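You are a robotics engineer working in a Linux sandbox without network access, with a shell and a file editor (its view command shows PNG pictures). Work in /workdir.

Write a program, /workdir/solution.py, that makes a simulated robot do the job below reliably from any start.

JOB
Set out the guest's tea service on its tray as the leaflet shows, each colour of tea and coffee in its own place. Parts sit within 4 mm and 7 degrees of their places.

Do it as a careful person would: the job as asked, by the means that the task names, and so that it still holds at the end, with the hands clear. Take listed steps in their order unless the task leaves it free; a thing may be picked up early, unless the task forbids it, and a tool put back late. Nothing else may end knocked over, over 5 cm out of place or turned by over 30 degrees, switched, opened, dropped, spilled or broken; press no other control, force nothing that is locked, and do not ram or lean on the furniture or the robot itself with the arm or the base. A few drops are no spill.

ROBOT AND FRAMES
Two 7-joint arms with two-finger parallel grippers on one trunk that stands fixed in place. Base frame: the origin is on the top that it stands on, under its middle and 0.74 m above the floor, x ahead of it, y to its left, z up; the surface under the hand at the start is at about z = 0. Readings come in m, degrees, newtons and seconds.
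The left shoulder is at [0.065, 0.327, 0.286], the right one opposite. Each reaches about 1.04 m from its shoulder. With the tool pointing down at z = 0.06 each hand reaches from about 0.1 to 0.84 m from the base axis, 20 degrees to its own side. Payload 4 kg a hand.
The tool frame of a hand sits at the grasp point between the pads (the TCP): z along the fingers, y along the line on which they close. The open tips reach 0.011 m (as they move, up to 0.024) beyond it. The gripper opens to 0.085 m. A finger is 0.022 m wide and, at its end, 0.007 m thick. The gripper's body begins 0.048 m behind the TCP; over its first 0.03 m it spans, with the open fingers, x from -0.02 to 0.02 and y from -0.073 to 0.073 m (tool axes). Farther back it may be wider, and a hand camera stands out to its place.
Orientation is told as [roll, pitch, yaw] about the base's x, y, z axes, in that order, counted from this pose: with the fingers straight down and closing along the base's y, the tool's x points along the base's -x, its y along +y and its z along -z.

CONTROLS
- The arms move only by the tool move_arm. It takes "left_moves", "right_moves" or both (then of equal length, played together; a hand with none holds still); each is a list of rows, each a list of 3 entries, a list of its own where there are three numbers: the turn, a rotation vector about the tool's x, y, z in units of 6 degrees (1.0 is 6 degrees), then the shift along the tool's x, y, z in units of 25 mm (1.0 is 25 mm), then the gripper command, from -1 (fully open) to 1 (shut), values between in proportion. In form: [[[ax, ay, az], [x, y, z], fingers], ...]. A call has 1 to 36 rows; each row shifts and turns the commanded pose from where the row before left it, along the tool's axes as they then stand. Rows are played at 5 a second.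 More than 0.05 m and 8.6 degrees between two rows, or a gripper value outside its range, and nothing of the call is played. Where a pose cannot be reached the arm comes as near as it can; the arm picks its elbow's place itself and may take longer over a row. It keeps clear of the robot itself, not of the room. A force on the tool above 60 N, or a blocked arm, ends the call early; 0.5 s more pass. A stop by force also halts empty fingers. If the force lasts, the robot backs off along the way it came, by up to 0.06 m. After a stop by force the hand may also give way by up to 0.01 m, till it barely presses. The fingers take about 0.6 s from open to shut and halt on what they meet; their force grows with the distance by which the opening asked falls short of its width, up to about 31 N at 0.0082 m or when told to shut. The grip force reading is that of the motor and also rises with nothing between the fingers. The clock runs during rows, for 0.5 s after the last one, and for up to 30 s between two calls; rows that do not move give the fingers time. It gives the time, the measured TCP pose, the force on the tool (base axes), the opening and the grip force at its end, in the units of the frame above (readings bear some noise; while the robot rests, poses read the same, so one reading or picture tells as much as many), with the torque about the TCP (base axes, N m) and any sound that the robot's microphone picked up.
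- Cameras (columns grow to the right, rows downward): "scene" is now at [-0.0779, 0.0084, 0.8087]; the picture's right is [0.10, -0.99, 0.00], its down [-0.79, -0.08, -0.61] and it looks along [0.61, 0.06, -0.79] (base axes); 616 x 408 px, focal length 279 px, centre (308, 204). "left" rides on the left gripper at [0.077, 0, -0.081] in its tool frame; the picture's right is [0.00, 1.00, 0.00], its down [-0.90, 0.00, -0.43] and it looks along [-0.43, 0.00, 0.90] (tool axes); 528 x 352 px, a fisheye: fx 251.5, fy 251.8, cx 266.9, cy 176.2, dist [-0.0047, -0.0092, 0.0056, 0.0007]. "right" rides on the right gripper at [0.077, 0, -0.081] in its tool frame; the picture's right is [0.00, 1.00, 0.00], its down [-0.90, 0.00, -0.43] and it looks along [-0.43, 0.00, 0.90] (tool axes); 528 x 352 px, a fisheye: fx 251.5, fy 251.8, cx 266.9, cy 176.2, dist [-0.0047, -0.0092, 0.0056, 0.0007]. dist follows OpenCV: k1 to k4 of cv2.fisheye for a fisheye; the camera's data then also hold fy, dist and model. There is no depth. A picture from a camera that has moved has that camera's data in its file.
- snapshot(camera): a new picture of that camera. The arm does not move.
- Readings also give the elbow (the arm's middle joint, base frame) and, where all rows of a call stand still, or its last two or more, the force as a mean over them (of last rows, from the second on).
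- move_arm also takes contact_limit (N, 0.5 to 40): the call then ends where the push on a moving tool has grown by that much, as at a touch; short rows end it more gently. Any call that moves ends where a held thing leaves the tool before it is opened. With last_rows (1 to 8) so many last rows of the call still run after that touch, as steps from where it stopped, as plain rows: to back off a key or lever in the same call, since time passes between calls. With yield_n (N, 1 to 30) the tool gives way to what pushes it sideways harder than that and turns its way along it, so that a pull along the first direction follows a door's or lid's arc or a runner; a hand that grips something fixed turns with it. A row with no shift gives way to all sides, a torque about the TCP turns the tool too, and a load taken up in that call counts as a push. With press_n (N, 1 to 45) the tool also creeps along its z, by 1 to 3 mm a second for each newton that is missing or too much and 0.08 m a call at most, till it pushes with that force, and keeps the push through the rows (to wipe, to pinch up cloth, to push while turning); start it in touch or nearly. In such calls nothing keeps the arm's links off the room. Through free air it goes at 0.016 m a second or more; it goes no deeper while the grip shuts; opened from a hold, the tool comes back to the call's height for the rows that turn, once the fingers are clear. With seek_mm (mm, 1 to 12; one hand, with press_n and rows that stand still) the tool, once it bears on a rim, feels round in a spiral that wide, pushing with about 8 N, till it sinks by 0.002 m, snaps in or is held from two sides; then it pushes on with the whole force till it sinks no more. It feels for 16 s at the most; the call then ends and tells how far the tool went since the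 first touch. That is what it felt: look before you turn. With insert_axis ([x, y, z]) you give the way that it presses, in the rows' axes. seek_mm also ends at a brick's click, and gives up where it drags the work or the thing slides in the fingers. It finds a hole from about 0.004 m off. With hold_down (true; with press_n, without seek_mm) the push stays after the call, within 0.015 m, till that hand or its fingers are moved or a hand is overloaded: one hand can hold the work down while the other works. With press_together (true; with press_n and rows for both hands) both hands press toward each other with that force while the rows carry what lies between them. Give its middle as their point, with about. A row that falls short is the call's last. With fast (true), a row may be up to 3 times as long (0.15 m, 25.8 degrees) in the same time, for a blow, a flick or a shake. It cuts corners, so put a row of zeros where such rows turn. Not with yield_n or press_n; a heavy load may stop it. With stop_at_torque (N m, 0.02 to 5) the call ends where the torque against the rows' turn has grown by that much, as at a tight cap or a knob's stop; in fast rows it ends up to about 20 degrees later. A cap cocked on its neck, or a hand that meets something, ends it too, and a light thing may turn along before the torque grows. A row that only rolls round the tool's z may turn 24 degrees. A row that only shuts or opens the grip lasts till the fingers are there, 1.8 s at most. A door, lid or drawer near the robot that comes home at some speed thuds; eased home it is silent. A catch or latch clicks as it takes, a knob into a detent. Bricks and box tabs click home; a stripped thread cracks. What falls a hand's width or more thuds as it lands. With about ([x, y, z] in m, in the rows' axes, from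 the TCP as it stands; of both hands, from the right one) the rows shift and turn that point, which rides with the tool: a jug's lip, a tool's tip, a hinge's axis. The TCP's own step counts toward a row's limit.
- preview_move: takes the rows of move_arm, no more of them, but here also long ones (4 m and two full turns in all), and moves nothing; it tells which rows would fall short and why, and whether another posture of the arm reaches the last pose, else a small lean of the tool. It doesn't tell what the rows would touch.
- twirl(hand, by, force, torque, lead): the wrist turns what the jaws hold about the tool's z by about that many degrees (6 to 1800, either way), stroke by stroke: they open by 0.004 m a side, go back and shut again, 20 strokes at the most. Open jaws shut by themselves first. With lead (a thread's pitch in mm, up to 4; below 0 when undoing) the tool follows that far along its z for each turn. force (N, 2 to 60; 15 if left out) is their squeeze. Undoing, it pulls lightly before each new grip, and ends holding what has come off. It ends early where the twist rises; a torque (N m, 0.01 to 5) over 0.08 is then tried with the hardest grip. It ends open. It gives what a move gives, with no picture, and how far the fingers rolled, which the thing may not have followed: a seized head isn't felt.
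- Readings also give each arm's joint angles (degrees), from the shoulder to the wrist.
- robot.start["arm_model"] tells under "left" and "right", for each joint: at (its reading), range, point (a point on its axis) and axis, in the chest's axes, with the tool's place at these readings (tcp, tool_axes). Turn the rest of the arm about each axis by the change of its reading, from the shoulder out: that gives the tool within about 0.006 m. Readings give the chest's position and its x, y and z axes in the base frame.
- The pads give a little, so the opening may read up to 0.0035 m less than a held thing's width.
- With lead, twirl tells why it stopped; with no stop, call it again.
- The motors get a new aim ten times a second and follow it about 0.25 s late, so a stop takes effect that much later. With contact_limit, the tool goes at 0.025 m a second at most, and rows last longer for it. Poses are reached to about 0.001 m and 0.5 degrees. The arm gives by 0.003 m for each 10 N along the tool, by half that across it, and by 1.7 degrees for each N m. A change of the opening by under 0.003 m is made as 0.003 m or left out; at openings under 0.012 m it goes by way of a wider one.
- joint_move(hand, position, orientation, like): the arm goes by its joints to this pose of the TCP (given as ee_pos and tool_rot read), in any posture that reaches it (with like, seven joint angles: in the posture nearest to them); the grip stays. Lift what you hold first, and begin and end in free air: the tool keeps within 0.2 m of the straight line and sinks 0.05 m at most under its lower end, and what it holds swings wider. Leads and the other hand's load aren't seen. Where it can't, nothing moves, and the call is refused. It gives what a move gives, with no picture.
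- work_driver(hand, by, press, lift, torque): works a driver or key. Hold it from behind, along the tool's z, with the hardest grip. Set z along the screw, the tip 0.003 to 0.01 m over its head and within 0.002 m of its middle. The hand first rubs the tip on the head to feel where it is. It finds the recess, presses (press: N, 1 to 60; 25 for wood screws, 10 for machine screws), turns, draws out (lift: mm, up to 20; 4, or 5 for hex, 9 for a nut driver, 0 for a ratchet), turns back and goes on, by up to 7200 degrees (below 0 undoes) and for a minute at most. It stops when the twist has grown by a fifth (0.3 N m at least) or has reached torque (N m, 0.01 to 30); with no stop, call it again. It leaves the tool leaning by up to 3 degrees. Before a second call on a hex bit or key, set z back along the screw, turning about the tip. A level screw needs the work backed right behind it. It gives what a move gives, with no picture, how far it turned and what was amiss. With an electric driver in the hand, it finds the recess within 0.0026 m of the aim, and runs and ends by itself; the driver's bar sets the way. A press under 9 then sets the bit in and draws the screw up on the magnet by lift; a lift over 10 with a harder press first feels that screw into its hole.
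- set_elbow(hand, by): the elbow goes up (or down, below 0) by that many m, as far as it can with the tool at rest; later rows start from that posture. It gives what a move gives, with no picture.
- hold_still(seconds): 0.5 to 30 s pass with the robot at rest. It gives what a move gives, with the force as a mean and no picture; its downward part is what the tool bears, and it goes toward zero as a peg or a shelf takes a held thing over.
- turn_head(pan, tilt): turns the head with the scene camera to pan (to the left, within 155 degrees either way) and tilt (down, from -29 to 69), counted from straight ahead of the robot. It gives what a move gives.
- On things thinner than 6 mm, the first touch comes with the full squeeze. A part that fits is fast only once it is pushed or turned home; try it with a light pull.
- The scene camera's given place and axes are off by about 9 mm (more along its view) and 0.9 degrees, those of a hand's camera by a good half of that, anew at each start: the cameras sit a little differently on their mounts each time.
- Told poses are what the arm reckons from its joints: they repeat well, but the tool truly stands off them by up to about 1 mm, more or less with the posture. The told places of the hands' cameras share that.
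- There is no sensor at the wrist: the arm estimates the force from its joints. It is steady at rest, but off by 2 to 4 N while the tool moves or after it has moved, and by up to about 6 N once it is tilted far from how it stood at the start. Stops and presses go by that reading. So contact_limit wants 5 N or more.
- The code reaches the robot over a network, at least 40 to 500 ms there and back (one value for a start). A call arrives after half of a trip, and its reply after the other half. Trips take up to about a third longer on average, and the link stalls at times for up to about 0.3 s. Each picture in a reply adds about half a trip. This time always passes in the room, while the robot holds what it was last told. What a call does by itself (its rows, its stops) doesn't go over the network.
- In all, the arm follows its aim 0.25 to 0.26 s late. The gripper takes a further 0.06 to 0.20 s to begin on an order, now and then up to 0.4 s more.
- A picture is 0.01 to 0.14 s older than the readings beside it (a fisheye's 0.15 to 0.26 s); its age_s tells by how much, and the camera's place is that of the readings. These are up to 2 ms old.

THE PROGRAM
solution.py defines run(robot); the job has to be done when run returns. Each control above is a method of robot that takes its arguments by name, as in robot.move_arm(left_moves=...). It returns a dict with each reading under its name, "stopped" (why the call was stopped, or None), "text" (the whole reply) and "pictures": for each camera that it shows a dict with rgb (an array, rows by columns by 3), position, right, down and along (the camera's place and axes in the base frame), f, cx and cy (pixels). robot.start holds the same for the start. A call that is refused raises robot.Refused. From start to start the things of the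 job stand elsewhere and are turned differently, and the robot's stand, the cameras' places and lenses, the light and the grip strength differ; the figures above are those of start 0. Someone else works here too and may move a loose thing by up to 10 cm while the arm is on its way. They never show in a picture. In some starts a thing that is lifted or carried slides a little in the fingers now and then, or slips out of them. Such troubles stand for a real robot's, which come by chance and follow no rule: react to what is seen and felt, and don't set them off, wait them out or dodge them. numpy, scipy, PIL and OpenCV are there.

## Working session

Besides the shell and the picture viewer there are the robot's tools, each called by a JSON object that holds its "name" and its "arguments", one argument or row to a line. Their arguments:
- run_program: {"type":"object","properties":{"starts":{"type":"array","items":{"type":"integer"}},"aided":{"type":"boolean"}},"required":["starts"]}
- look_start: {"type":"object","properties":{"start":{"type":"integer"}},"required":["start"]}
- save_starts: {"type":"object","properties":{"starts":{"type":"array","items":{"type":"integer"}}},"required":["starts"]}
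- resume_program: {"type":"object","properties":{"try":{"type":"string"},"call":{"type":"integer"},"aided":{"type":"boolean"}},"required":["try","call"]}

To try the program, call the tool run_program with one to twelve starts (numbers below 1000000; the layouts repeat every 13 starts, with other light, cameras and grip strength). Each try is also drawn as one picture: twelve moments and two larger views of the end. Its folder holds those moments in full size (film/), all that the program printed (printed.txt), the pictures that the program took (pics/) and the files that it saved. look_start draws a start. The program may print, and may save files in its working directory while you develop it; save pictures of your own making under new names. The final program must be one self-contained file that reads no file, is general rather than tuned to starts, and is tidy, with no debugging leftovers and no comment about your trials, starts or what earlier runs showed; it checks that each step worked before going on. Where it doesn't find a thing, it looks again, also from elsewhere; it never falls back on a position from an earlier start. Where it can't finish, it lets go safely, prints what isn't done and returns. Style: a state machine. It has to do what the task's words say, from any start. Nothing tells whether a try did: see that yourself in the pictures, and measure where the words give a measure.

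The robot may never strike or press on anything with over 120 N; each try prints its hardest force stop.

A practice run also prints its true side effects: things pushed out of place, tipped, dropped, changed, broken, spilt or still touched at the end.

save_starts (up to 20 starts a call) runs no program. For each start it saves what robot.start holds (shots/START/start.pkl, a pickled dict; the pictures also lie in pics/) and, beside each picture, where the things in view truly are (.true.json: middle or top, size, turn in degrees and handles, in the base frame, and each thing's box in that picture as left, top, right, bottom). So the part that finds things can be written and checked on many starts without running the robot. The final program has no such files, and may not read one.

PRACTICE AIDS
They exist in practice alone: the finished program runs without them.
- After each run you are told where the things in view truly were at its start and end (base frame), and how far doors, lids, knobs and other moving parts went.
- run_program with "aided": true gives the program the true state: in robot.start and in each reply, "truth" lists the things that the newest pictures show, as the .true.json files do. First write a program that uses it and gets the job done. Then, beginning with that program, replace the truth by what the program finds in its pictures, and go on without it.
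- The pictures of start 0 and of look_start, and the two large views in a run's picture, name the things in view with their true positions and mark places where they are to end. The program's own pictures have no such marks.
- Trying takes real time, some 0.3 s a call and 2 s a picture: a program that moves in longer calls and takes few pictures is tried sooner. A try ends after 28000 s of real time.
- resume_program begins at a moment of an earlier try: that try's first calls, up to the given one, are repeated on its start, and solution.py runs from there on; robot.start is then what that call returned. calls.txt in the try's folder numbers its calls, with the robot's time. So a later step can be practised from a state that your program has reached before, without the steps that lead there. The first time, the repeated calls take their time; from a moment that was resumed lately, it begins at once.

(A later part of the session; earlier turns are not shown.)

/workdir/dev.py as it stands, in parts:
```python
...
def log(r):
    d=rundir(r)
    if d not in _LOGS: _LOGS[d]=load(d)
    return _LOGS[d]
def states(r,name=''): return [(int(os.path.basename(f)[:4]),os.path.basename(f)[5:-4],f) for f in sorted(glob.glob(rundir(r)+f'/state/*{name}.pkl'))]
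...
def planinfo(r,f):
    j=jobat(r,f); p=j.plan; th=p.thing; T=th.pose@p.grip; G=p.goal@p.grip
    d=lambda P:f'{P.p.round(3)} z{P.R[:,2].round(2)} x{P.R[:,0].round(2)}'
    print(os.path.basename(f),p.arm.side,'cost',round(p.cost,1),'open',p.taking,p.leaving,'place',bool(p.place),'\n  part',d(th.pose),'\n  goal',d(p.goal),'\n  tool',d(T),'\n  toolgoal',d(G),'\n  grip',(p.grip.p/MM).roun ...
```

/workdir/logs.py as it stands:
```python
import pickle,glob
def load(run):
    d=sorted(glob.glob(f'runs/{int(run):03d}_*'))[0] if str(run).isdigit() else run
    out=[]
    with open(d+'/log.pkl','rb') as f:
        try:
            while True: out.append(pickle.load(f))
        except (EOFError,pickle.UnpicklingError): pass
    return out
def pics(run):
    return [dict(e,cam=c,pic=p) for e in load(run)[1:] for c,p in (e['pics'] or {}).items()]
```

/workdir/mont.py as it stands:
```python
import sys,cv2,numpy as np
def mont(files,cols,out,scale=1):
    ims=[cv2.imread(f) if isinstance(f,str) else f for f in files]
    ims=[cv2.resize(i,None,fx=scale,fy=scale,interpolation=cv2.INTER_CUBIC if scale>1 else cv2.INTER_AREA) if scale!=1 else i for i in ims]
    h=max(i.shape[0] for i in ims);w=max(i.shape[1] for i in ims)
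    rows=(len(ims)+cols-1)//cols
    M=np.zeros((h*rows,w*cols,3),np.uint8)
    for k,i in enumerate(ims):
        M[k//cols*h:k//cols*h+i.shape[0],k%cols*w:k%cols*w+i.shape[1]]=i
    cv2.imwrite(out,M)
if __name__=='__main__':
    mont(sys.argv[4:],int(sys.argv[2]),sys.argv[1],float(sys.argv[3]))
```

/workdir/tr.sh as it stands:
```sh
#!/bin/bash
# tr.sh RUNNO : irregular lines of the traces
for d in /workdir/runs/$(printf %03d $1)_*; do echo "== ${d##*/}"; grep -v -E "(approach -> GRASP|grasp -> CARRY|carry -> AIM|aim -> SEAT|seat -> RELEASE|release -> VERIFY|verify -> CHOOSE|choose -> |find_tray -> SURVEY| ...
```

View /workdir/v/a.png

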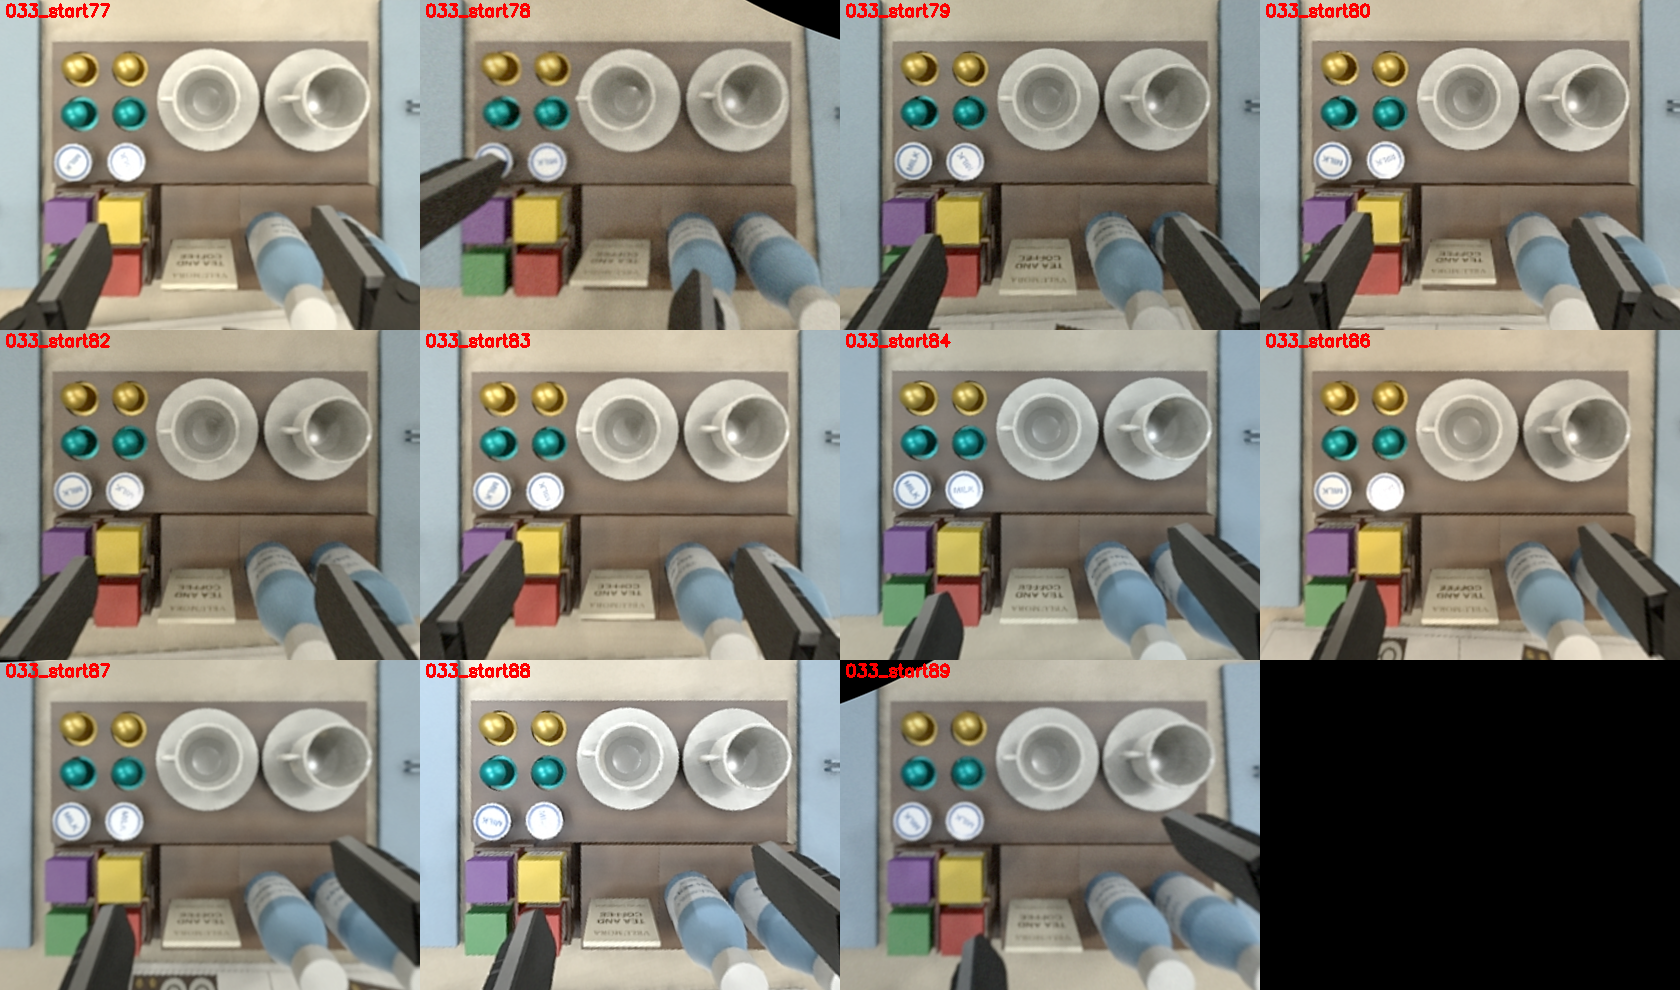

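```bash
cd /workdir && ./tr.sh 33 | grep -v "square_up -> CARRY\|study -> CHOOSE\|detour -> APPROACH\|survey -> CHOOSE \[\]" | cut -c1-130; grep -n "TROUBLE" -B4 -A8 runs/033_start79/trace.txt | tail -34 | cut -c1-150
```

```text
== 033_start77
51-54 t156 cpu0 seat -> SQUARE_UP 
119-121 t287 cpu0 carry -> TROUBLE the left hand fell short: stopped in row 8 (left hand): the held thing left the tool; the comma
123-130 t318 cpu1 search -> CHOOSE []
252-255 t590 cpu0 grasp -> CHOOSE 
255-263 t614 cpu1 search -> CHOOSE []
== 033_start78
51-54 t151 cpu0 seat -> SQUARE_UP 
80-83 t214 cpu0 seat -> SQUARE_UP 
159-165 t380 cpu0 approach -> CHOOSE 
165-172 t399 cpu1 search -> CHOOSE []
== 033_start79
100-106 t241 cpu0 approach -> CHOOSE 
106-113 t267 cpu1 search -> CHOOSE []
136-139 t329 cpu0 seat -> AIM 
454-456 t919 cpu0 carry -> TROUBLE the left hand fell short: stopped in row 22 (left hand): the held thing left the tool; the comm
458-466 t944 cpu3 search -> CHOOSE []
575-578 t1224 cpu0 carry -> TROUBLE the left hand fell short: out of reach 
578-578 t1224 cpu0 recover -> CARRY 
578-581 t1235 cpu0 carry -> TROUBLE the left hand fell short: stopped in row 6 (left hand): the arm was blocked (upper arm on some
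581-581 t1235 cpu0 recover -> CARRY 
617-618 t1326 cpu1 aim -> CARRY 
== 033_start80
72-75 t215 cpu0 seat -> SQUARE_UP 
80-83 t237 cpu0 seat -> SQUARE_UP 
88-91 t260 cpu0 seat -> SQUARE_UP 
96-99 t282 cpu0 seat -> SQUARE_UP 
251-254 t616 cpu0 seat -> AIM 
283-289 t678 cpu0 approach -> CHOOSE 
289-296 t701 cpu0 search -> CHOOSE []
319-322 t768 cpu0 seat -> AIM 
== 033_start82
51-54 t177 cpu0 seat -> SQUARE_UP 
80-83 t244 cpu0 seat -> SQUARE_UP 
88-91 t269 cpu0 seat -> SQUARE_UP 
96-99 t293 cpu0 seat -> SQUARE_UP 
104-107 t317 cpu0 seat -> SQUARE_UP 
112-115 t342 cpu0 seat -> SQUARE_UP 
120-123 t368 cpu0 seat -> SQUARE_UP 
128-131 t393 cpu0 seat -> SQUARE_UP 
136-139 t418 cpu0 seat -> SQUARE_UP 
351-356 t916 cpu1 approach -> CHOOSE 
555-558 t1385 cpu0 seat -> AIM 
558-559 t1385 cpu1 aim -> CARRY 
== 033_start83
51-54 t155 cpu0 seat -> SQUARE_UP 
59-62 t175 cpu0 seat -> SQUARE_UP 
67-70 t196 cpu0 seat -> SQUARE_UP 
75-78 t216 cpu0 seat -> SQUARE_UP 
188-191 t435 cpu0 seat -> AIM 
== 033_start84
51-54 t147 cpu0 seat -> SQUARE_UP 
80-83 t204 cpu0 seat -> SQUARE_UP 
151-154 t348 cpu0 seat -> AIM 
176-179 t398 cpu0 seat -> AIM 
== 033_start86
51-54 t161 cpu0 seat -> SQUARE_UP 
59-62 t184 cpu0 seat -> SQUARE_UP 
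67-70 t206 cpu0 seat -> SQUARE_UP 
75-78 t229 cpu0 seat -> SQUARE_UP 
83-86 t251 cpu0 seat -> SQUARE_UP 
91-94 t274 cpu0 seat -> SQUARE_UP 
99-102 t296 cpu0 seat -> SQUARE_UP 
107-110 t318 cpu0 seat -> SQUARE_UP 
136-139 t383 cpu0 seat -> SQUARE_UP 
533-539 t1245 cpu0 approach -> CHOOSE 
539-546 t1264 cpu3 search -> CHOOSE []
== 033_start87
289-290 t634 cpu0 aim -> CARRY 
== 033_start88
52-55 t183 cpu0 seat -> SQUARE_UP 
81-84 t256 cpu0 seat -> SQUARE_UP 
89-92 t282 cpu0 seat -> SQUARE_UP 
97-100 t308 cpu0 seat -> SQUARE_UP 
105-108 t334 cpu0 seat -> SQUARE_UP 
155-158 t466 cpu0 seat -> AIM 
201-204 t584 cpu0 seat -> AIM 
== 033_start89
51-54 t170 cpu0 seat -> SQUARE_UP 
80-83 t243 cpu0 seat -> SQUARE_UP 
95-101 t290 cpu1 approach -> CHOOSE 
101-108 t312 cpu1 search -> CHOOSE []
167-441-441 t893 cpu0 choose -> CHOOSE 
168-441-441 t893 cpu1 choose -> APPROACH saucer left cost 2.0 at [0.447 0.016 0.019] tilt 0 lean 0,0 
169-441-449 t904 cpu0 approach -> GRASP 
170-449-454 t912 cpu0 grasp -> CARRY 
171:454-456 t919 cpu0 carry -> TROUBLE the left hand fell short: stopped in row 22 (left hand): the held thing left the tool; the commanded pose is no
172-456-458 t922 cpu0 recover -> CHOOSE 
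173-458-458 t922 cpu0 choose -> SEARCH 
174-458-466 t944 cpu3 search -> CHOOSE []
175-466-466 t944 cpu1 choose -> STUDY 
176-466-476 t972 cpu2 study -> CHOOSE 
177-476-476 t972 cpu1 choose -> APPROACH saucer left cost 1.4 at [0.564 0.206 0.025] tilt 0 lean 0,0 
178-476-483 t987 cpu0 approach -> GRASP 
179-483-488 t996 cpu0 grasp -> CARRY 
--
208-565-565 t1183 cpu0 choose -> DETOUR 
209-565-565 t1183 cpu0 detour -> APPROACH 
210-565-572 t1210 cpu0 approach -> GRASP 
211-572-575 t1214 cpu0 grasp -> CARRY 
212:575-578 t1224 cpu0 carry -> TROUBLE the left hand fell short: out of reach 
213-578-578 t1224 cpu0 recover -> CARRY 
214:578-581 t1235 cpu0 carry -> TROUBLE the left hand fell short: stopped in row 6 (left hand): the arm was blocked (upper arm on something outside); 
215-581-581 t1235 cpu0 recover -> CARRY 
216-581-583 t1241 cpu0 carry -> AIM 
217-583-584 t1241 cpu1 aim -> SEAT 
218-584-586 t1247 cpu0 seat -> RELEASE 
219-586-590 t1253 cpu0 release -> VERIFY 
220-590-591 t1253 cpu0 verify -> CHOOSE 
221-591-591 t1253 cpu0 choose -> STUDY 
222-591-604 t1280 cpu11 study -> CHOOSE 
```

```bash
cd /workdir && cat src/c_arm.py
```

```text
# --------------------------------------------------------------------------- the arms

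FULL_OPEN = 0.0852
STILL = [0.0, 0.0, 0.0]
TOUCH = 6.0
FIRM_GRIP = 6.5
WRIST = 0.31
CAMERA = np.array([0.077, 0.0, -0.081])
GAZE = np.array([-0.43, 0.0, 0.903])

# Edges of the fully open pads in the tool's frame; the hand camera has the darker side of each on its right.
PAD_LINES = np.array([((7.8, 46.1, 6.5), (10.7, 44.1, -25.7)), ((10.6, 49.4, -24.4), (8.6, 51.0, -1.6)),
                      ((11.0, 44.8, -28.6), (11.0, 48.2, -28.3)), ((-10.3, 42.2, -18.3), (-7.7, 41.2, 4.4))])
PAD_EDGES = strokes([*PAD_LINES, *PAD_LINES[:, ::-1] * [1, -1, 1]], 1.5 * MM)


def tip_reach(opening):
    """How far the finger tips reach beyond the TCP at an opening, both in mm."""
    return float(np.interp(opening, [12, 25, 40, 60, 85.2], [24.5, 24.0, 22.4, 18.8, 11.1]))


@lru_cache(maxsize=None)
def hand(opening, closing_to=None):
    """The hand in the tool's frame at an opening (mm); with closing_to, the tips reach as far as they then will."""
    tip, half = tip_reach(closing_to or opening), opening / 2
    elbow = 64 + 0.22 * half
    return Solid(
        Slabs((-11, 11), [(half, tip), (half, tip - 6), (half + 7, tip - 6), (half + 7, tip)], 4),
        Slabs((-11, 11), [(half, tip - 6), (half, tip - 38), (half + 13.5, tip - 38), (half + 13.5, tip - 6)], 5),
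        Slabs((-19, 19), [(half, tip - 38), (5, -88), (elbow, -88), (elbow, tip - 92), (half + 27, tip - 45),
                          (half + 13.5, tip - 38)], 9),
        Slabs((-20, 20), [(0, -47), (0, -80), (42, -80), (22, -47)], 12),
        Slabs((-57, 45), [(0, -77), (0, -300), (45, -300), (45, -77)], 20),
        Slabs((45, 102), [(0, -74), (0, -135), (25, -135), (25, -74)], 14))


class Chain:
    """The kinematics of one arm."""

    def __init__(self, model, chest):
        self.zero = np.radians(model["at"])
        self.limits = np.array(model["range"], float)
        self.points = np.array(model["point"]) + chest
        self.axes = unit(np.array(model["axis"], float))
        axes = Rotation.from_matrix(np.array(model["tool_axes"]).T).as_matrix()
        self.tool = Pose(np.array(model["tcp"]) + chest, axes)
        self.shoulder = np.array([*self.points[0][:2], self.points[1][2]])
        self.sense = float(np.sign(self.axes[0][2]))

    def forward(self, q):
        """The tool's pose, and the points and axes of the joints, at joint angles q (radians)."""
        R, t, points, axes = np.eye(3), np.zeros(3), [], []
        for point, axis, angle in zip(self.points, self.axes, q - self.zero):
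            points.append(R @ point + t)
            axes.append(R @ axis)
            step = turn(axis * angle)
            t = t + R @ (point - step @ point)
            R = R @ step
        return Pose(t, R) @ self.tool, np.array(points), np.array(axes)

    def links(self, joints):
        """Points along the arm's links at these joint angles (degrees)."""
        points = self.forward(np.radians(joints))[1]
        return np.vstack([np.linspace(points[a], points[b], 12) for a, b in ((1, 3), (3, 5), (5, 6))])

    def posture(self, pose, margin=4.0):
        """Joint angles (degrees) with the elbow up that put the tool at pose, or None."""
        wrist = pose.p - WRIST * pose.R[:, 2] - self.shoulder
        if not 0.29 < np.linalg.norm(wrist) < 0.728:
            return None
        q = np.radians([0.0, 35.0, 0.0, 75.0, 0.0, 70.0, 0.0])
        q[0] = self.sense * np.radians(wrap(heading(wrist) - heading(self.forward(q)[0].p - self.shoulder)))
        tool, _, axes = self.forward(q)
        q[6] = np.radians(wrap(heading(pose.R[:, 1]) - heading(tool.R[:, 1]))) * np.sign(axes[6][2])
        free = [0, 1, 3, 4, 5, 6]
        for _ in range(30):
            tool, points, axes = self.forward(q)
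            error = np.r_[pose.p - tool.p, 0.3 * cv2.Rodrigues(pose.R @ tool.R.T)[0].ravel()]
            if np.linalg.norm(error) < 0.5 * MM:
                q = wrap(np.degrees(q))
                room = np.minimum(q - self.limits[:, 0], self.limits[:, 1] - q)
                return q if room.min() > margin and room[6] > 3 * margin and q[3] > 14 else None
            J = np.r_[np.cross(axes, tool.p - points).T, 0.3 * axes.T][:, free]
            step = np.linalg.solve(J.T @ J + 1e-5 * np.eye(6), J.T @ error)
            q[free] += step * min(1.0, 0.5 / np.abs(step).max())
        return None


class Rig:
    """The robot and its latest readings."""

    def __init__(self, robot):
        self.robot = robot
        self.readings = dict(robot.start)

    def call(self, control, **arguments):
        try:
            reply = getattr(self.robot, control)(**arguments)
        except self.robot.Refused as refusal:
            raise Trouble(f"{control} was refused: {refusal}") from None
        self.readings.update(reply)
        return reply


class Arm:
    """One arm with its gripper and its hand camera.

    aimed and asked are the pose and the opening last commanded; mount is the camera's pose in the tool's frame."""

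    def __init__(self, rig, side):
        self.rig, self.side = rig, side
        self.chain = Chain(rig.readings["arm_model"][side], np.array(rig.readings["chest position"]))
        self.aimed, self.asked = self.pose, FULL_OPEN
        self.mount, self.cast, self.calibrated = None, np.zeros(2), False
        self.home = Pose([0.36, np.copysign(0.55, self.chain.shoulder[1]), 0.38],
                         pointing(180 + np.copysign(35, self.chain.shoulder[1])))
        self.parked_partner = self.chain.links(self.chain.posture(self.home)) * [1, -1, 1]

    def reading(self, name):
        return self.rig.readings[f"{self.side}_{name}"]

    @property
    def pose(self):
        return Pose(self.reading("ee_pos"),
                    Rotation.from_euler("xyz", self.reading("tool_rot"), degrees=True).as_matrix() @ DOWN)

    @property
    def joints(self):
        return np.array(self.reading("joint angles"))

    @property
    def opening(self):
        return self.reading("opening")

    @property
    def squeezing(self):
        return self.reading("gripper_force")

    @property
    def grip(self):
        return float(np.clip(1 - 2 * self.asked / FULL_OPEN, -1, 1))

    @property
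    def holding(self):
        return self.opening > 1 * MM and (self.squeezing > 2.5 or self.opening - self.asked > 1.6 * MM)

    def play(self, poses, rest=0, **options):
        """Runs the tool through poses, one to a row, then rests; tells why it was stopped, if it was."""
        poses = list(poses)
        while True:
            batch, poses = poses[:33], poses[33:]
            rows, last = [], self.aimed
            for pose in batch:
                step = last.inverse @ pose
                rows.append([(np.degrees(turn_of(step.R)) / 6).tolist(), (step.p / 0.025).tolist(), self.grip])
                last = pose
            if not poses:
                rows += [[STILL, STILL, self.grip]] * rest
            reply = self.rig.call("move_arm", **{f"{self.side}_moves": rows}, **options)
            stopped = reply["stopped"] or ("out of reach" if "out of reach" in reply["text"] else None)
            self.aimed = self.pose if stopped else last
            if stopped or not poses:
                return stopped

    def line(self, start, end, joints, pace):
        """Poses along a straight line, turning the way round that keeps the wrist off its stop."""
        (lean0, twist0), (lean1, twist1) = lean_and_twist(start.R), lean_and_twist(end.R)
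        spin = wrap(twist1 - twist0)
        if abs(spin) > 3 or np.linalg.norm(end.p - start.p) > 0.05:
            goal = self.chain.posture(end, margin=0)
            if goal is not None:
                swing = heading(end.p - self.chain.shoulder) - heading(start.p - self.chain.shoulder)
                excess = wrap(swing) + self.chain.sense * (goal[6] - joints[6]) - spin
                spin += np.copysign(360, excess) * (abs(excess) > 270)
                joints = goal
        count = max(np.linalg.norm(end.p - start.p) / pace,
                    (abs(spin) + np.degrees(np.linalg.norm(lean1 - lean0))) / 8)
        steps = np.ones(1) if count <= 1 else np.r_[0.5, np.ones(int(np.ceil(count - 1))), 0.5]
        return [Pose(start.p + s * (end.p - start.p), turn(lean0 + s * (lean1 - lean0)) @ pointing(twist0 + s * spin))
                for s in np.cumsum(steps) / steps.sum()], joints

    def off(self, goal):
        """How far the finger tips stand from where they would at goal."""
        return self.pose.apart(goal, [(0, -0.04, 0.02), (0, 0.04, 0.02)])

    def go(self, *goals, pace=0.03, rest=1):
        """Moves through free air on straight lines, and checks that the tool has arrived."""
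        poses, last, joints = [], self.aimed, self.joints
        for goal in goals:
            part, joints = self.line(last, goal, joints, pace)
            poses += part
            last = goal
        stopped = self.play(poses, rest)
        if not stopped and self.off(last) > 3 * MM:
            self.aimed = self.pose
            stopped = self.play(self.line(self.aimed, last, joints, pace)[0], rest)
        if stopped or self.off(last) > 6 * MM:
            self.aimed = self.pose
            raise Trouble(f"the {self.side} hand fell short: {stopped or 'it is held back'}")

    def feel(self, point, pace, force=TOUCH):
        """Shifts the tool toward the point until it touches something; tells how far short of the point it is."""
        start = self.aimed
        way, length = unit(point - start.p), np.linalg.norm(point - start.p)
        steps = np.linspace(0, length, min(int(length / pace) + 2, 34))[1:]
        if self.play([start.shifted(way * step) for step in steps], rest=1, contact_limit=force):
            self.aimed = Pose(self.pose.p, start.R)
        return float(way @ (point - self.pose.p))

    def raised(self, pose, height):
        """The pose lifted to at least that height, drawn in and righted as far as the reach then asks."""
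        (lean, twist), choices = lean_and_twist(pose.R), []
        for share in (1, 0.75, 0.5, 0.25, 0):
            high = Pose(pose.p, turn(share * lean) @ pointing(twist)).at_height(max(pose.p[2], height))
            wrist = high.p - WRIST * high.R[:, 2] - self.chain.shoulder
            beyond = np.hypot(*wrist[:2]) - np.sqrt(max(0.722 ** 2 - wrist[2] ** 2, 0.01))
            choices.append(high.shifted(-unit(wrist * [1, 1, 0]) * max(beyond, 0)))
            if np.linalg.norm(lean) < 0.1 or self.chain.posture(choices[-1], margin=1) is not None:
                return choices[-1]
        return choices[0]

    def sweep(self, goal):
        """The tool's poses on a swing to goal."""
        posture = self.chain.posture(goal, margin=0)
        if posture is None:
            return []
        return [self.chain.forward(q)[0] for q in np.radians(np.linspace(self.joints, posture, 24))]

    def swing(self, goal, splits=2):
        """Goes to goal by the joints, which also brings the elbow back up; a swing that is refused goes in halves."""
        posture = self.chain.posture(goal, margin=0)
        if posture is None:
            raise Trouble(f"the {self.side} hand does not reach that far")
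        angles = Rotation.from_matrix(goal.R @ DOWN).as_euler("xyz", degrees=True)
        try:
            self.rig.call("joint_move", hand=self.side, position=goal.p.tolist(), orientation=angles.tolist(),
                          like=posture.tolist())
        except Trouble:
            if not splits:
                raise
            for stage in (self.sweep(goal)[12], goal):
                self.swing(stage, splits - 1)
        self.aimed = goal
        if self.off(goal) > 4 * MM:
            self.aimed = self.pose
            raise Trouble(f"the {self.side} arm was stopped on its swing")

    def lift_elbow(self):
        self.rig.call("set_elbow", hand=self.side, by=0.2)

    def open_to(self, width, rest=2):
        self.asked = float(np.clip(width, 0, FULL_OPEN))
        return self.play([], rest)

    def close_on(self, width, squeeze):
        """Closes the jaws by squeeze beyond a width, and on until they grip; tells whether they have met that width."""
        for step in range(4):
            self.open_to(width - squeeze - step * 3.2 * MM, rest=3)
            if self.squeezing > FIRM_GRIP:
                break
        return self.holding and abs(self.opening - width) < 1.5 * MM + 0.15 * width

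    def look(self):
        picture = self.rig.call("snapshot", camera=self.side)["pictures"][self.side]
        self.mount = self.mount or self.pose.inverse @ told_camera(picture)
        return View(picture, self)
```

```bash
cd /workdir && python3 - <<'E'
from dev import *
r='033_start79'; L=log(r)
for n in range(565,592):
    e=L[n]; st=e['st']; rows=e['kw'].get('left_moves') or []
    print(n,e['call'],len(rows),np.round(st['left_ee_pos'],3),np.round(st['left_tool_rot']),np.round(st['left_joint angles']),'elb',np.round(st['left_elbow'],2),'F',np.round(st['left_contact_force']),(st.get('stopped') or '')[:60])
for n in (577,578,580,581): print(n,L[n]['st']['text'][:700],'\n')
for n,name,f in states(r):
    if name in('approach','carry') and 565<=n<=620: planinfo(r,f)
E
```

```text
565 snapshot 0 [ 0.54  -0.003  0.2  ] [ -0.  13. -94.] [  41.   49.    3.   53.    9.   86. -127.] elb [0.3  0.12 0.56] F [0. 0. 0.] 
566 joint_move 0 [ 0.488 -0.023  0.2  ] [ -7. -40.   5.] [ 54.  26.  -2. 110.  68.  33.  65.] elb [0.17 0.18 0.66] F [ 0. -2. -1.] 
567 move_arm 6 [ 0.487 -0.022  0.096] [ -7. -40.   5.] [ 62.  39.   8. 116.  96.  25.  31.] elb [0.19 0.1  0.61] F [-0. -2. -1.] 
568 snapshot 0 [ 0.487 -0.022  0.096] [ -7. -40.   5.] [ 62.  39.   8. 116.  96.  25.  31.] elb [0.19 0.1  0.61] F [-0. -2. -1.] 
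569 move_arm 6 [0.487 0.057 0.096] [ -8. -40.   5.] [ 51.  35.   4. 127. 120.  28.  12.] elb [0.22 0.14 0.63] F [ 1. -2. -1.] 
570 snapshot 0 [0.487 0.057 0.096] [ -8. -40.   5.] [ 51.  35.   4. 127. 120.  28.  12.] elb [0.22 0.14 0.63] F [ 1. -2. -1.] 
571 move_arm 3 [0.517 0.02  0.094] [ -7. -40.   5.] [ 56.  38.  10. 118. 110.  22.  22.] elb [0.21 0.12 0.62] F [-0. -2. -0.] 
572 move_arm 2 [0.518 0.018 0.08 ] [ -7. -40.   5.] [ 54.  40.   8. 118. 114.  24.  18.] elb [0.22 0.11 0.61] F [ 2. -1.  0.] 
573 move_arm 12 [0.518 0.014 0.04 ] [ -7. -40.   5.] [ 51.  46.   3. 118. 121.  29.  10.] elb [0.26 0.1  0.58] F [ 1. -0. -0.] 
574 snapshot 0 [0.518 0.014 0.04 ] [ -7. -40.   5.] [ 51.  46.   3. 118. 121.  29.  10.] elb [0.26 0.1  0.58] F [ 1. -0. -0.] 
575 move_arm 3 [0.518 0.014 0.04 ] [ -8. -40.   5.] [ 51.  46.   3. 118. 121.  29.  10.] elb [0.26 0.1  0.58] F [ 1. -0.  0.] 
576 move_arm 3 [0.518 0.015 0.052] [ -7. -40.   5.] [ 52.  45.   5. 118. 120.  27.  12.] elb [0.24 0.1  0.58] F [ 0. -1. -3.] 
577 move_arm 33 [0.527 0.01  0.081] [ 23.  38. 174.] [ 18.  42. -17. 124. 176.  27. 172.] elb [0.33 0.25 0.6 ] F [ 2. -1. -1.] 
578 move_arm 9 [0.528 0.009 0.082] [ 20.  39. 170.] [ 19.  42. -16. 124. 176.  27. 174.] elb [0.32 0.24 0.6 ] F [ 1. -2. -0.] 
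579 move_arm 3 [0.528 0.009 0.094] [ 21.  39. 170.] [ 19.  40. -16. 124. 176.  25. 174.] elb [0.31 0.25 0.61] F [ 1. -1. -2.] 
580 move_arm 33 [0.524 0.006 0.094] [-44.  -6.  55.] [ -6.  76. -80. 123. 129.  77.   0.] elb [0.46 0.38 0.39] F [ 0. -3. -2.] 
581 move_arm 14 [0.53  0.009 0.101] [-44.  13.  78.] [ -6.  78. -84. 123. 129.  82. -28.] elb [0.47 0.38 0.38] F [ 2. -2. -2.] stopped in row 6 (left hand): the arm was blocked (upper arm
582 move_arm 3 [0.53  0.009 0.113] [-44.  13.  78.] [ -6.  77. -85. 123. 127.  82. -27.] elb [0.47 0.38 0.39] F [ 0. -3. -1.] 
583 move_arm 19 [0.517 0.014 0.062] [ -8. -40.   6.] [ 10.  65. -62. 117. 116.  76.  44.] elb [0.43 0.27 0.47] F [-0. -2.  0.] 
584 snapshot 0 [0.517 0.014 0.062] [ -8. -40.   6.] [ 10.  65. -62. 117. 116.  76.  44.] elb [0.43 0.27 0.47] F [-0. -2.  0.] 
585 move_arm 2 [0.518 0.015 0.061] [ -4. -41.   2.] [ 12.  65. -61. 115. 114.  77.  46.] elb [0.43 0.26 0.47] F [ 0. -2.  0.] 
586 move_arm 23 [0.517 0.015 0.04 ] [ -4. -41.   3.] [ 13.  67. -59. 116. 117.  77.  44.] elb [0.44 0.25 0.46] F [-0. -2.  2.] stopped in row 20 (left hand): the force on the tool changed
587 move_arm 3 [0.517 0.015 0.041] [ -4. -41.   2.] [ 13.  67. -59. 115. 117.  77.  44.] elb [0.44 0.25 0.46] F [-1. -2.  2.] 
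588 move_arm 4 [0.517 0.016 0.061] [ -4. -41.   2.] [ 12.  64. -60. 115. 114.  76.  46.] elb [0.43 0.26 0.48] F [-1. -3.  0.] 
589 move_arm 3 [0.517 0.018 0.096] [ -4. -41.   2.] [ 11.  60. -64. 115. 109.  76.  50.] elb [0.42 0.27 0.5 ] F [-1. -2. -1.] 
590 move_arm 3 [0.518 0.018 0.096] [ -4. -41.   2.] [ 11.  60. -64. 115. 109.  76.  50.] elb [0.42 0.27 0.5 ] F [-1. -2. -0.] 
591 snapshot 0 [0.518 0.018 0.096] [ -4. -41.   2.] [ 11.  60. -64. 115. 109.  76.  50.] elb [0.42 0.27 0.5 ] F [-1. -2. -0.] Traceback (most recent call last):
  File "<stdin>", line 6, in <module>
KeyError: 'text'
```

```bash
cd /workdir && cat src/a_base.py src/c_arm.py
```

```text
"""Sets out the guest's tea service on its tray, step by step as the leaflet shows."""

import copy
import itertools
from collections import Counter
from dataclasses import dataclass, replace
from enum import Enum, auto
from functools import lru_cache

import cv2
import numpy as np
from scipy import ndimage
from scipy.spatial.transform import Rotation

MM = 0.001
EX, EY, EZ = np.eye(3)
DOWN = np.diag([-1.0, 1.0, -1.0])


class Trouble(Exception):
    """A step did not go as planned."""


# --------------------------------------------------------------------------- geometry

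def turn(vector):
    """The rotation matrix of a rotation vector."""
    return cv2.Rodrigues(np.asarray(vector, float))[0]


def turn_of(matrix):
    """The rotation vector of a rotation matrix."""
    return Rotation.from_matrix(matrix).as_rotvec()


def about(axis, degrees):
    return turn(np.asarray(axis, float) * np.radians(degrees))


def unit(v):
    return v / np.maximum(np.linalg.norm(v, axis=-1, keepdims=True), 1e-12)


def wrap(degrees, period=360.0):
    return (degrees + period / 2) % period - period / 2


def heading(v):
    return float(np.degrees(np.arctan2(v[1], v[0])))


def angle_between(a, b):
    return float(np.degrees(np.arccos(np.clip(unit(a) @ unit(b), -1, 1))))


class Pose:
    """A rigid placement: origin p and axes R."""

    def __init__(self, p=(0, 0, 0), R=None):
        self.p = np.array(p, float)
        self.R = np.eye(3) if R is None else np.array(R, float)

    def __matmul__(self, other):
        return Pose(self.p + self.R @ other.p, self.R @ other.R)

    def __call__(self, points):
        return np.asarray(points) @ self.R.T + self.p

    @property
    def inverse(self):
        return Pose(-self.R.T @ self.p, self.R.T)

    @property
    def yaw(self):
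        return heading(self.R[:, 0])

    @property
    def tilt(self):
        return angle_between(self.R[:, 2], EZ)

    def shifted(self, by):
        return Pose(self.p + by, self.R)

    def apart(self, other, points):
        """How far the points move, at the most, from this pose to the other."""
        return float(np.linalg.norm(self(points) - other(points), axis=1).max())

    def at_height(self, z):
        return Pose([self.p[0], self.p[1], z], self.R)

    def turned(self, vector, pivot):
        R = turn(vector)
        return Pose(pivot + R @ (self.p - pivot), R @ self.R)


def level(x, y, z, yaw=0.0):
    return Pose([x, y, z], about(EZ, yaw))


def pointing(yaw, pitch=0.0):
    """Tool axes: fingers down, turned by yaw; a positive pitch swings the tips toward the camera's side."""
    return about(EZ, yaw) @ about(EY, pitch) @ DOWN


def lean_and_twist(R):
    """Splits tool axes into a lean from the vertical (a rotation vector) and the yaw before it."""
    lean = unit(np.cross(-EZ, R[:, 2])) * np.radians(angle_between(-EZ, R[:, 2]))
    return lean, heading((turn(-lean) @ R @ DOWN)[:, 0])


# --------------------------------------------------------------------------- the arms

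FULL_OPEN = 0.0852
STILL = [0.0, 0.0, 0.0]
TOUCH = 6.0
FIRM_GRIP = 6.5
WRIST = 0.31
CAMERA = np.array([0.077, 0.0, -0.081])
GAZE = np.array([-0.43, 0.0, 0.903])

# Edges of the fully open pads in the tool's frame; the hand camera has the darker side of each on its right.
PAD_LINES = np.array([((7.8, 46.1, 6.5), (10.7, 44.1, -25.7)), ((10.6, 49.4, -24.4), (8.6, 51.0, -1.6)),
                      ((11.0, 44.8, -28.6), (11.0, 48.2, -28.3)), ((-10.3, 42.2, -18.3), (-7.7, 41.2, 4.4))])
PAD_EDGES = strokes([*PAD_LINES, *PAD_LINES[:, ::-1] * [1, -1, 1]], 1.5 * MM)


def tip_reach(opening):
    """How far the finger tips reach beyond the TCP at an opening, both in mm."""
    return float(np.interp(opening, [12, 25, 40, 60, 85.2], [24.5, 24.0, 22.4, 18.8, 11.1]))


@lru_cache(maxsize=None)
def hand(opening, closing_to=None):
    """The hand in the tool's frame at an opening (mm); with closing_to, the tips reach as far as they then will."""
    tip, half = tip_reach(closing_to or opening), opening / 2
    elbow = 64 + 0.22 * half
    return Solid(
        Slabs((-11, 11), [(half, tip), (half, tip - 6), (half + 7, tip - 6), (half + 7, tip)], 4),
        Slabs((-11, 11), [(half, tip - 6), (half, tip - 38), (half + 13.5, tip - 38), (half + 13.5, tip - 6)], 5),
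        Slabs((-19, 19), [(half, tip - 38), (5, -88), (elbow, -88), (elbow, tip - 92), (half + 27, tip - 45),
                          (half + 13.5, tip - 38)], 9),
        Slabs((-20, 20), [(0, -47), (0, -80), (42, -80), (22, -47)], 12),
        Slabs((-57, 45), [(0, -77), (0, -300), (45, -300), (45, -77)], 20),
        Slabs((45, 102), [(0, -74), (0, -135), (25, -135), (25, -74)], 14))


class Chain:
    """The kinematics of one arm."""

    def __init__(self, model, chest):
        self.zero = np.radians(model["at"])
        self.limits = np.array(model["range"], float)
        self.points = np.array(model["point"]) + chest
        self.axes = unit(np.array(model["axis"], float))
        axes = Rotation.from_matrix(np.array(model["tool_axes"]).T).as_matrix()
        self.tool = Pose(np.array(model["tcp"]) + chest, axes)
        self.shoulder = np.array([*self.points[0][:2], self.points[1][2]])
        self.sense = float(np.sign(self.axes[0][2]))

    def forward(self, q):
        """The tool's pose, and the points and axes of the joints, at joint angles q (radians)."""
        R, t, points, axes = np.eye(3), np.zeros(3), [], []
        for point, axis, angle in zip(self.points, self.axes, q - self.zero):
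            points.append(R @ point + t)
            axes.append(R @ axis)
            step = turn(axis * angle)
            t = t + R @ (point - step @ point)
            R = R @ step
        return Pose(t, R) @ self.tool, np.array(points), np.array(axes)

    def links(self, joints):
        """Points along the arm's links at these joint angles (degrees)."""
        points = self.forward(np.radians(joints))[1]
        return np.vstack([np.linspace(points[a], points[b], 12) for a, b in ((1, 3), (3, 5), (5, 6))])

    def posture(self, pose, margin=4.0):
        """Joint angles (degrees) with the elbow up that put the tool at pose, or None."""
        wrist = pose.p - WRIST * pose.R[:, 2] - self.shoulder
        if not 0.29 < np.linalg.norm(wrist) < 0.728:
            return None
        q = np.radians([0.0, 35.0, 0.0, 75.0, 0.0, 70.0, 0.0])
        q[0] = self.sense * np.radians(wrap(heading(wrist) - heading(self.forward(q)[0].p - self.shoulder)))
        tool, _, axes = self.forward(q)
        q[6] = np.radians(wrap(heading(pose.R[:, 1]) - heading(tool.R[:, 1]))) * np.sign(axes[6][2])
        free = [0, 1, 3, 4, 5, 6]
        for _ in range(30):
            tool, points, axes = self.forward(q)
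            error = np.r_[pose.p - tool.p, 0.3 * cv2.Rodrigues(pose.R @ tool.R.T)[0].ravel()]
            if np.linalg.norm(error) < 0.5 * MM:
                q = wrap(np.degrees(q))
                room = np.minimum(q - self.limits[:, 0], self.limits[:, 1] - q)
                return q if room.min() > margin and room[6] > 3 * margin and q[3] > 14 else None
            J = np.r_[np.cross(axes, tool.p - points).T, 0.3 * axes.T][:, free]
            step = np.linalg.solve(J.T @ J + 1e-5 * np.eye(6), J.T @ error)
            q[free] += step * min(1.0, 0.5 / np.abs(step).max())
        return None


class Rig:
    """The robot and its latest readings."""

    def __init__(self, robot):
        self.robot = robot
        self.readings = dict(robot.start)

    def call(self, control, **arguments):
        try:
            reply = getattr(self.robot, control)(**arguments)
        except self.robot.Refused as refusal:
            raise Trouble(f"{control} was refused: {refusal}") from None
        self.readings.update(reply)
        return reply


class Arm:
    """One arm with its gripper and its hand camera.

    aimed and asked are the pose and the opening last commanded; mount is the camera's pose in the tool's frame."""

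    def __init__(self, rig, side):
        self.rig, self.side = rig, side
        self.chain = Chain(rig.readings["arm_model"][side], np.array(rig.readings["chest position"]))
        self.aimed, self.asked = self.pose, FULL_OPEN
        self.mount, self.cast, self.calibrated = None, np.zeros(2), False
        self.home = Pose([0.36, np.copysign(0.55, self.chain.shoulder[1]), 0.38],
                         pointing(180 + np.copysign(35, self.chain.shoulder[1])))
        self.parked_partner = self.chain.links(self.chain.posture(self.home)) * [1, -1, 1]

    def reading(self, name):
        return self.rig.readings[f"{self.side}_{name}"]

    @property
    def pose(self):
        return Pose(self.reading("ee_pos"),
                    Rotation.from_euler("xyz", self.reading("tool_rot"), degrees=True).as_matrix() @ DOWN)

    @property
    def joints(self):
        return np.array(self.reading("joint angles"))

    @property
    def opening(self):
        return self.reading("opening")

    @property
    def squeezing(self):
        return self.reading("gripper_force")

    @property
    def grip(self):
        return float(np.clip(1 - 2 * self.asked / FULL_OPEN, -1, 1))

    @property
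    def holding(self):
        return self.opening > 1 * MM and (self.squeezing > 2.5 or self.opening - self.asked > 1.6 * MM)

    def play(self, poses, rest=0, **options):
        """Runs the tool through poses, one to a row, then rests; tells why it was stopped, if it was."""
        poses = list(poses)
        while True:
            batch, poses = poses[:33], poses[33:]
            rows, last = [], self.aimed
            for pose in batch:
                step = last.inverse @ pose
                rows.append([(np.degrees(turn_of(step.R)) / 6).tolist(), (step.p / 0.025).tolist(), self.grip])
                last = pose
            if not poses:
                rows += [[STILL, STILL, self.grip]] * rest
            reply = self.rig.call("move_arm", **{f"{self.side}_moves": rows}, **options)
            stopped = reply["stopped"] or ("out of reach" if "out of reach" in reply["text"] else None)
            self.aimed = self.pose if stopped else last
            if stopped or not poses:
                return stopped

    def line(self, start, end, joints, pace):
        """Poses along a straight line, turning the way round that keeps the wrist off its stop."""
        (lean0, twist0), (lean1, twist1) = lean_and_twist(start.R), lean_and_twist(end.R)
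        spin = wrap(twist1 - twist0)
        if abs(spin) > 3 or np.linalg.norm(end.p - start.p) > 0.05:
            goal = self.chain.posture(end, margin=0)
            if goal is not None:
                swing = heading(end.p - self.chain.shoulder) - heading(start.p - self.chain.shoulder)
                excess = wrap(swing) + self.chain.sense * (goal[6] - joints[6]) - spin
                spin += np.copysign(360, excess) * (abs(excess) > 270)
                joints = goal
        count = max(np.linalg.norm(end.p - start.p) / pace,
                    (abs(spin) + np.degrees(np.linalg.norm(lean1 - lean0))) / 8)
        steps = np.ones(1) if count <= 1 else np.r_[0.5, np.ones(int(np.ceil(count - 1))), 0.5]
        return [Pose(start.p + s * (end.p - start.p), turn(lean0 + s * (lean1 - lean0)) @ pointing(twist0 + s * spin))
                for s in np.cumsum(steps) / steps.sum()], joints

    def off(self, goal):
        """How far the finger tips stand from where they would at goal."""
        return self.pose.apart(goal, [(0, -0.04, 0.02), (0, 0.04, 0.02)])

    def go(self, *goals, pace=0.03, rest=1):
        """Moves through free air on straight lines, and checks that the tool has arrived."""
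        poses, last, joints = [], self.aimed, self.joints
        for goal in goals:
            part, joints = self.line(last, goal, joints, pace)
            poses += part
            last = goal
        stopped = self.play(poses, rest)
        if not stopped and self.off(last) > 3 * MM:
            self.aimed = self.pose
            stopped = self.play(self.line(self.aimed, last, joints, pace)[0], rest)
        if stopped or self.off(last) > 6 * MM:
            self.aimed = self.pose
            raise Trouble(f"the {self.side} hand fell short: {stopped or 'it is held back'}")

    def feel(self, point, pace, force=TOUCH):
        """Shifts the tool toward the point until it touches something; tells how far short of the point it is."""
        start = self.aimed
        way, length = unit(point - start.p), np.linalg.norm(point - start.p)
        steps = np.linspace(0, length, min(int(length / pace) + 2, 34))[1:]
        if self.play([start.shifted(way * step) for step in steps], rest=1, contact_limit=force):
            self.aimed = Pose(self.pose.p, start.R)
        return float(way @ (point - self.pose.p))

    def raised(self, pose, height):
        """The pose lifted to at least that height, drawn in and righted as far as the reach then asks."""
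        (lean, twist), choices = lean_and_twist(pose.R), []
        for share in (1, 0.75, 0.5, 0.25, 0):
            high = Pose(pose.p, turn(share * lean) @ pointing(twist)).at_height(max(pose.p[2], height))
            wrist = high.p - WRIST * high.R[:, 2] - self.chain.shoulder
            beyond = np.hypot(*wrist[:2]) - np.sqrt(max(0.722 ** 2 - wrist[2] ** 2, 0.01))
            choices.append(high.shifted(-unit(wrist * [1, 1, 0]) * max(beyond, 0)))
            if np.linalg.norm(lean) < 0.1 or self.chain.posture(choices[-1], margin=1) is not None:
                return choices[-1]
        return choices[0]

    def sweep(self, goal):
        """The tool's poses on a swing to goal."""
        posture = self.chain.posture(goal, margin=0)
        if posture is None:
            return []
        return [self.chain.forward(q)[0] for q in np.radians(np.linspace(self.joints, posture, 24))]

    def swing(self, goal, splits=2):
        """Goes to goal by the joints, which also brings the elbow back up; a swing that is refused goes in halves."""
        posture = self.chain.posture(goal, margin=0)
        if posture is None:
            raise Trouble(f"the {self.side} hand does not reach that far")
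        angles = Rotation.from_matrix(goal.R @ DOWN).as_euler("xyz", degrees=True)
        try:
            self.rig.call("joint_move", hand=self.side, position=goal.p.tolist(), orientation=angles.tolist(),
                          like=posture.tolist())
        except Trouble:
            if not splits:
                raise
            for stage in (self.sweep(goal)[12], goal):
                self.swing(stage, splits - 1)
        self.aimed = goal
        if self.off(goal) > 4 * MM:
            self.aimed = self.pose
            raise Trouble(f"the {self.side} arm was stopped on its swing")

    def lift_elbow(self):
        self.rig.call("set_elbow", hand=self.side, by=0.2)

    def open_to(self, width, rest=2):
        self.asked = float(np.clip(width, 0, FULL_OPEN))
        return self.play([], rest)

    def close_on(self, width, squeeze):
        """Closes the jaws by squeeze beyond a width, and on until they grip; tells whether they have met that width."""
        for step in range(4):
            self.open_to(width - squeeze - step * 3.2 * MM, rest=3)
            if self.squeezing > FIRM_GRIP:
                break
        return self.holding and abs(self.opening - width) < 1.5 * MM + 0.15 * width

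    def look(self):
        picture = self.rig.call("snapshot", camera=self.side)["pictures"][self.side]
        self.mount = self.mount or self.pose.inverse @ told_camera(picture)
        return View(picture, self)
```

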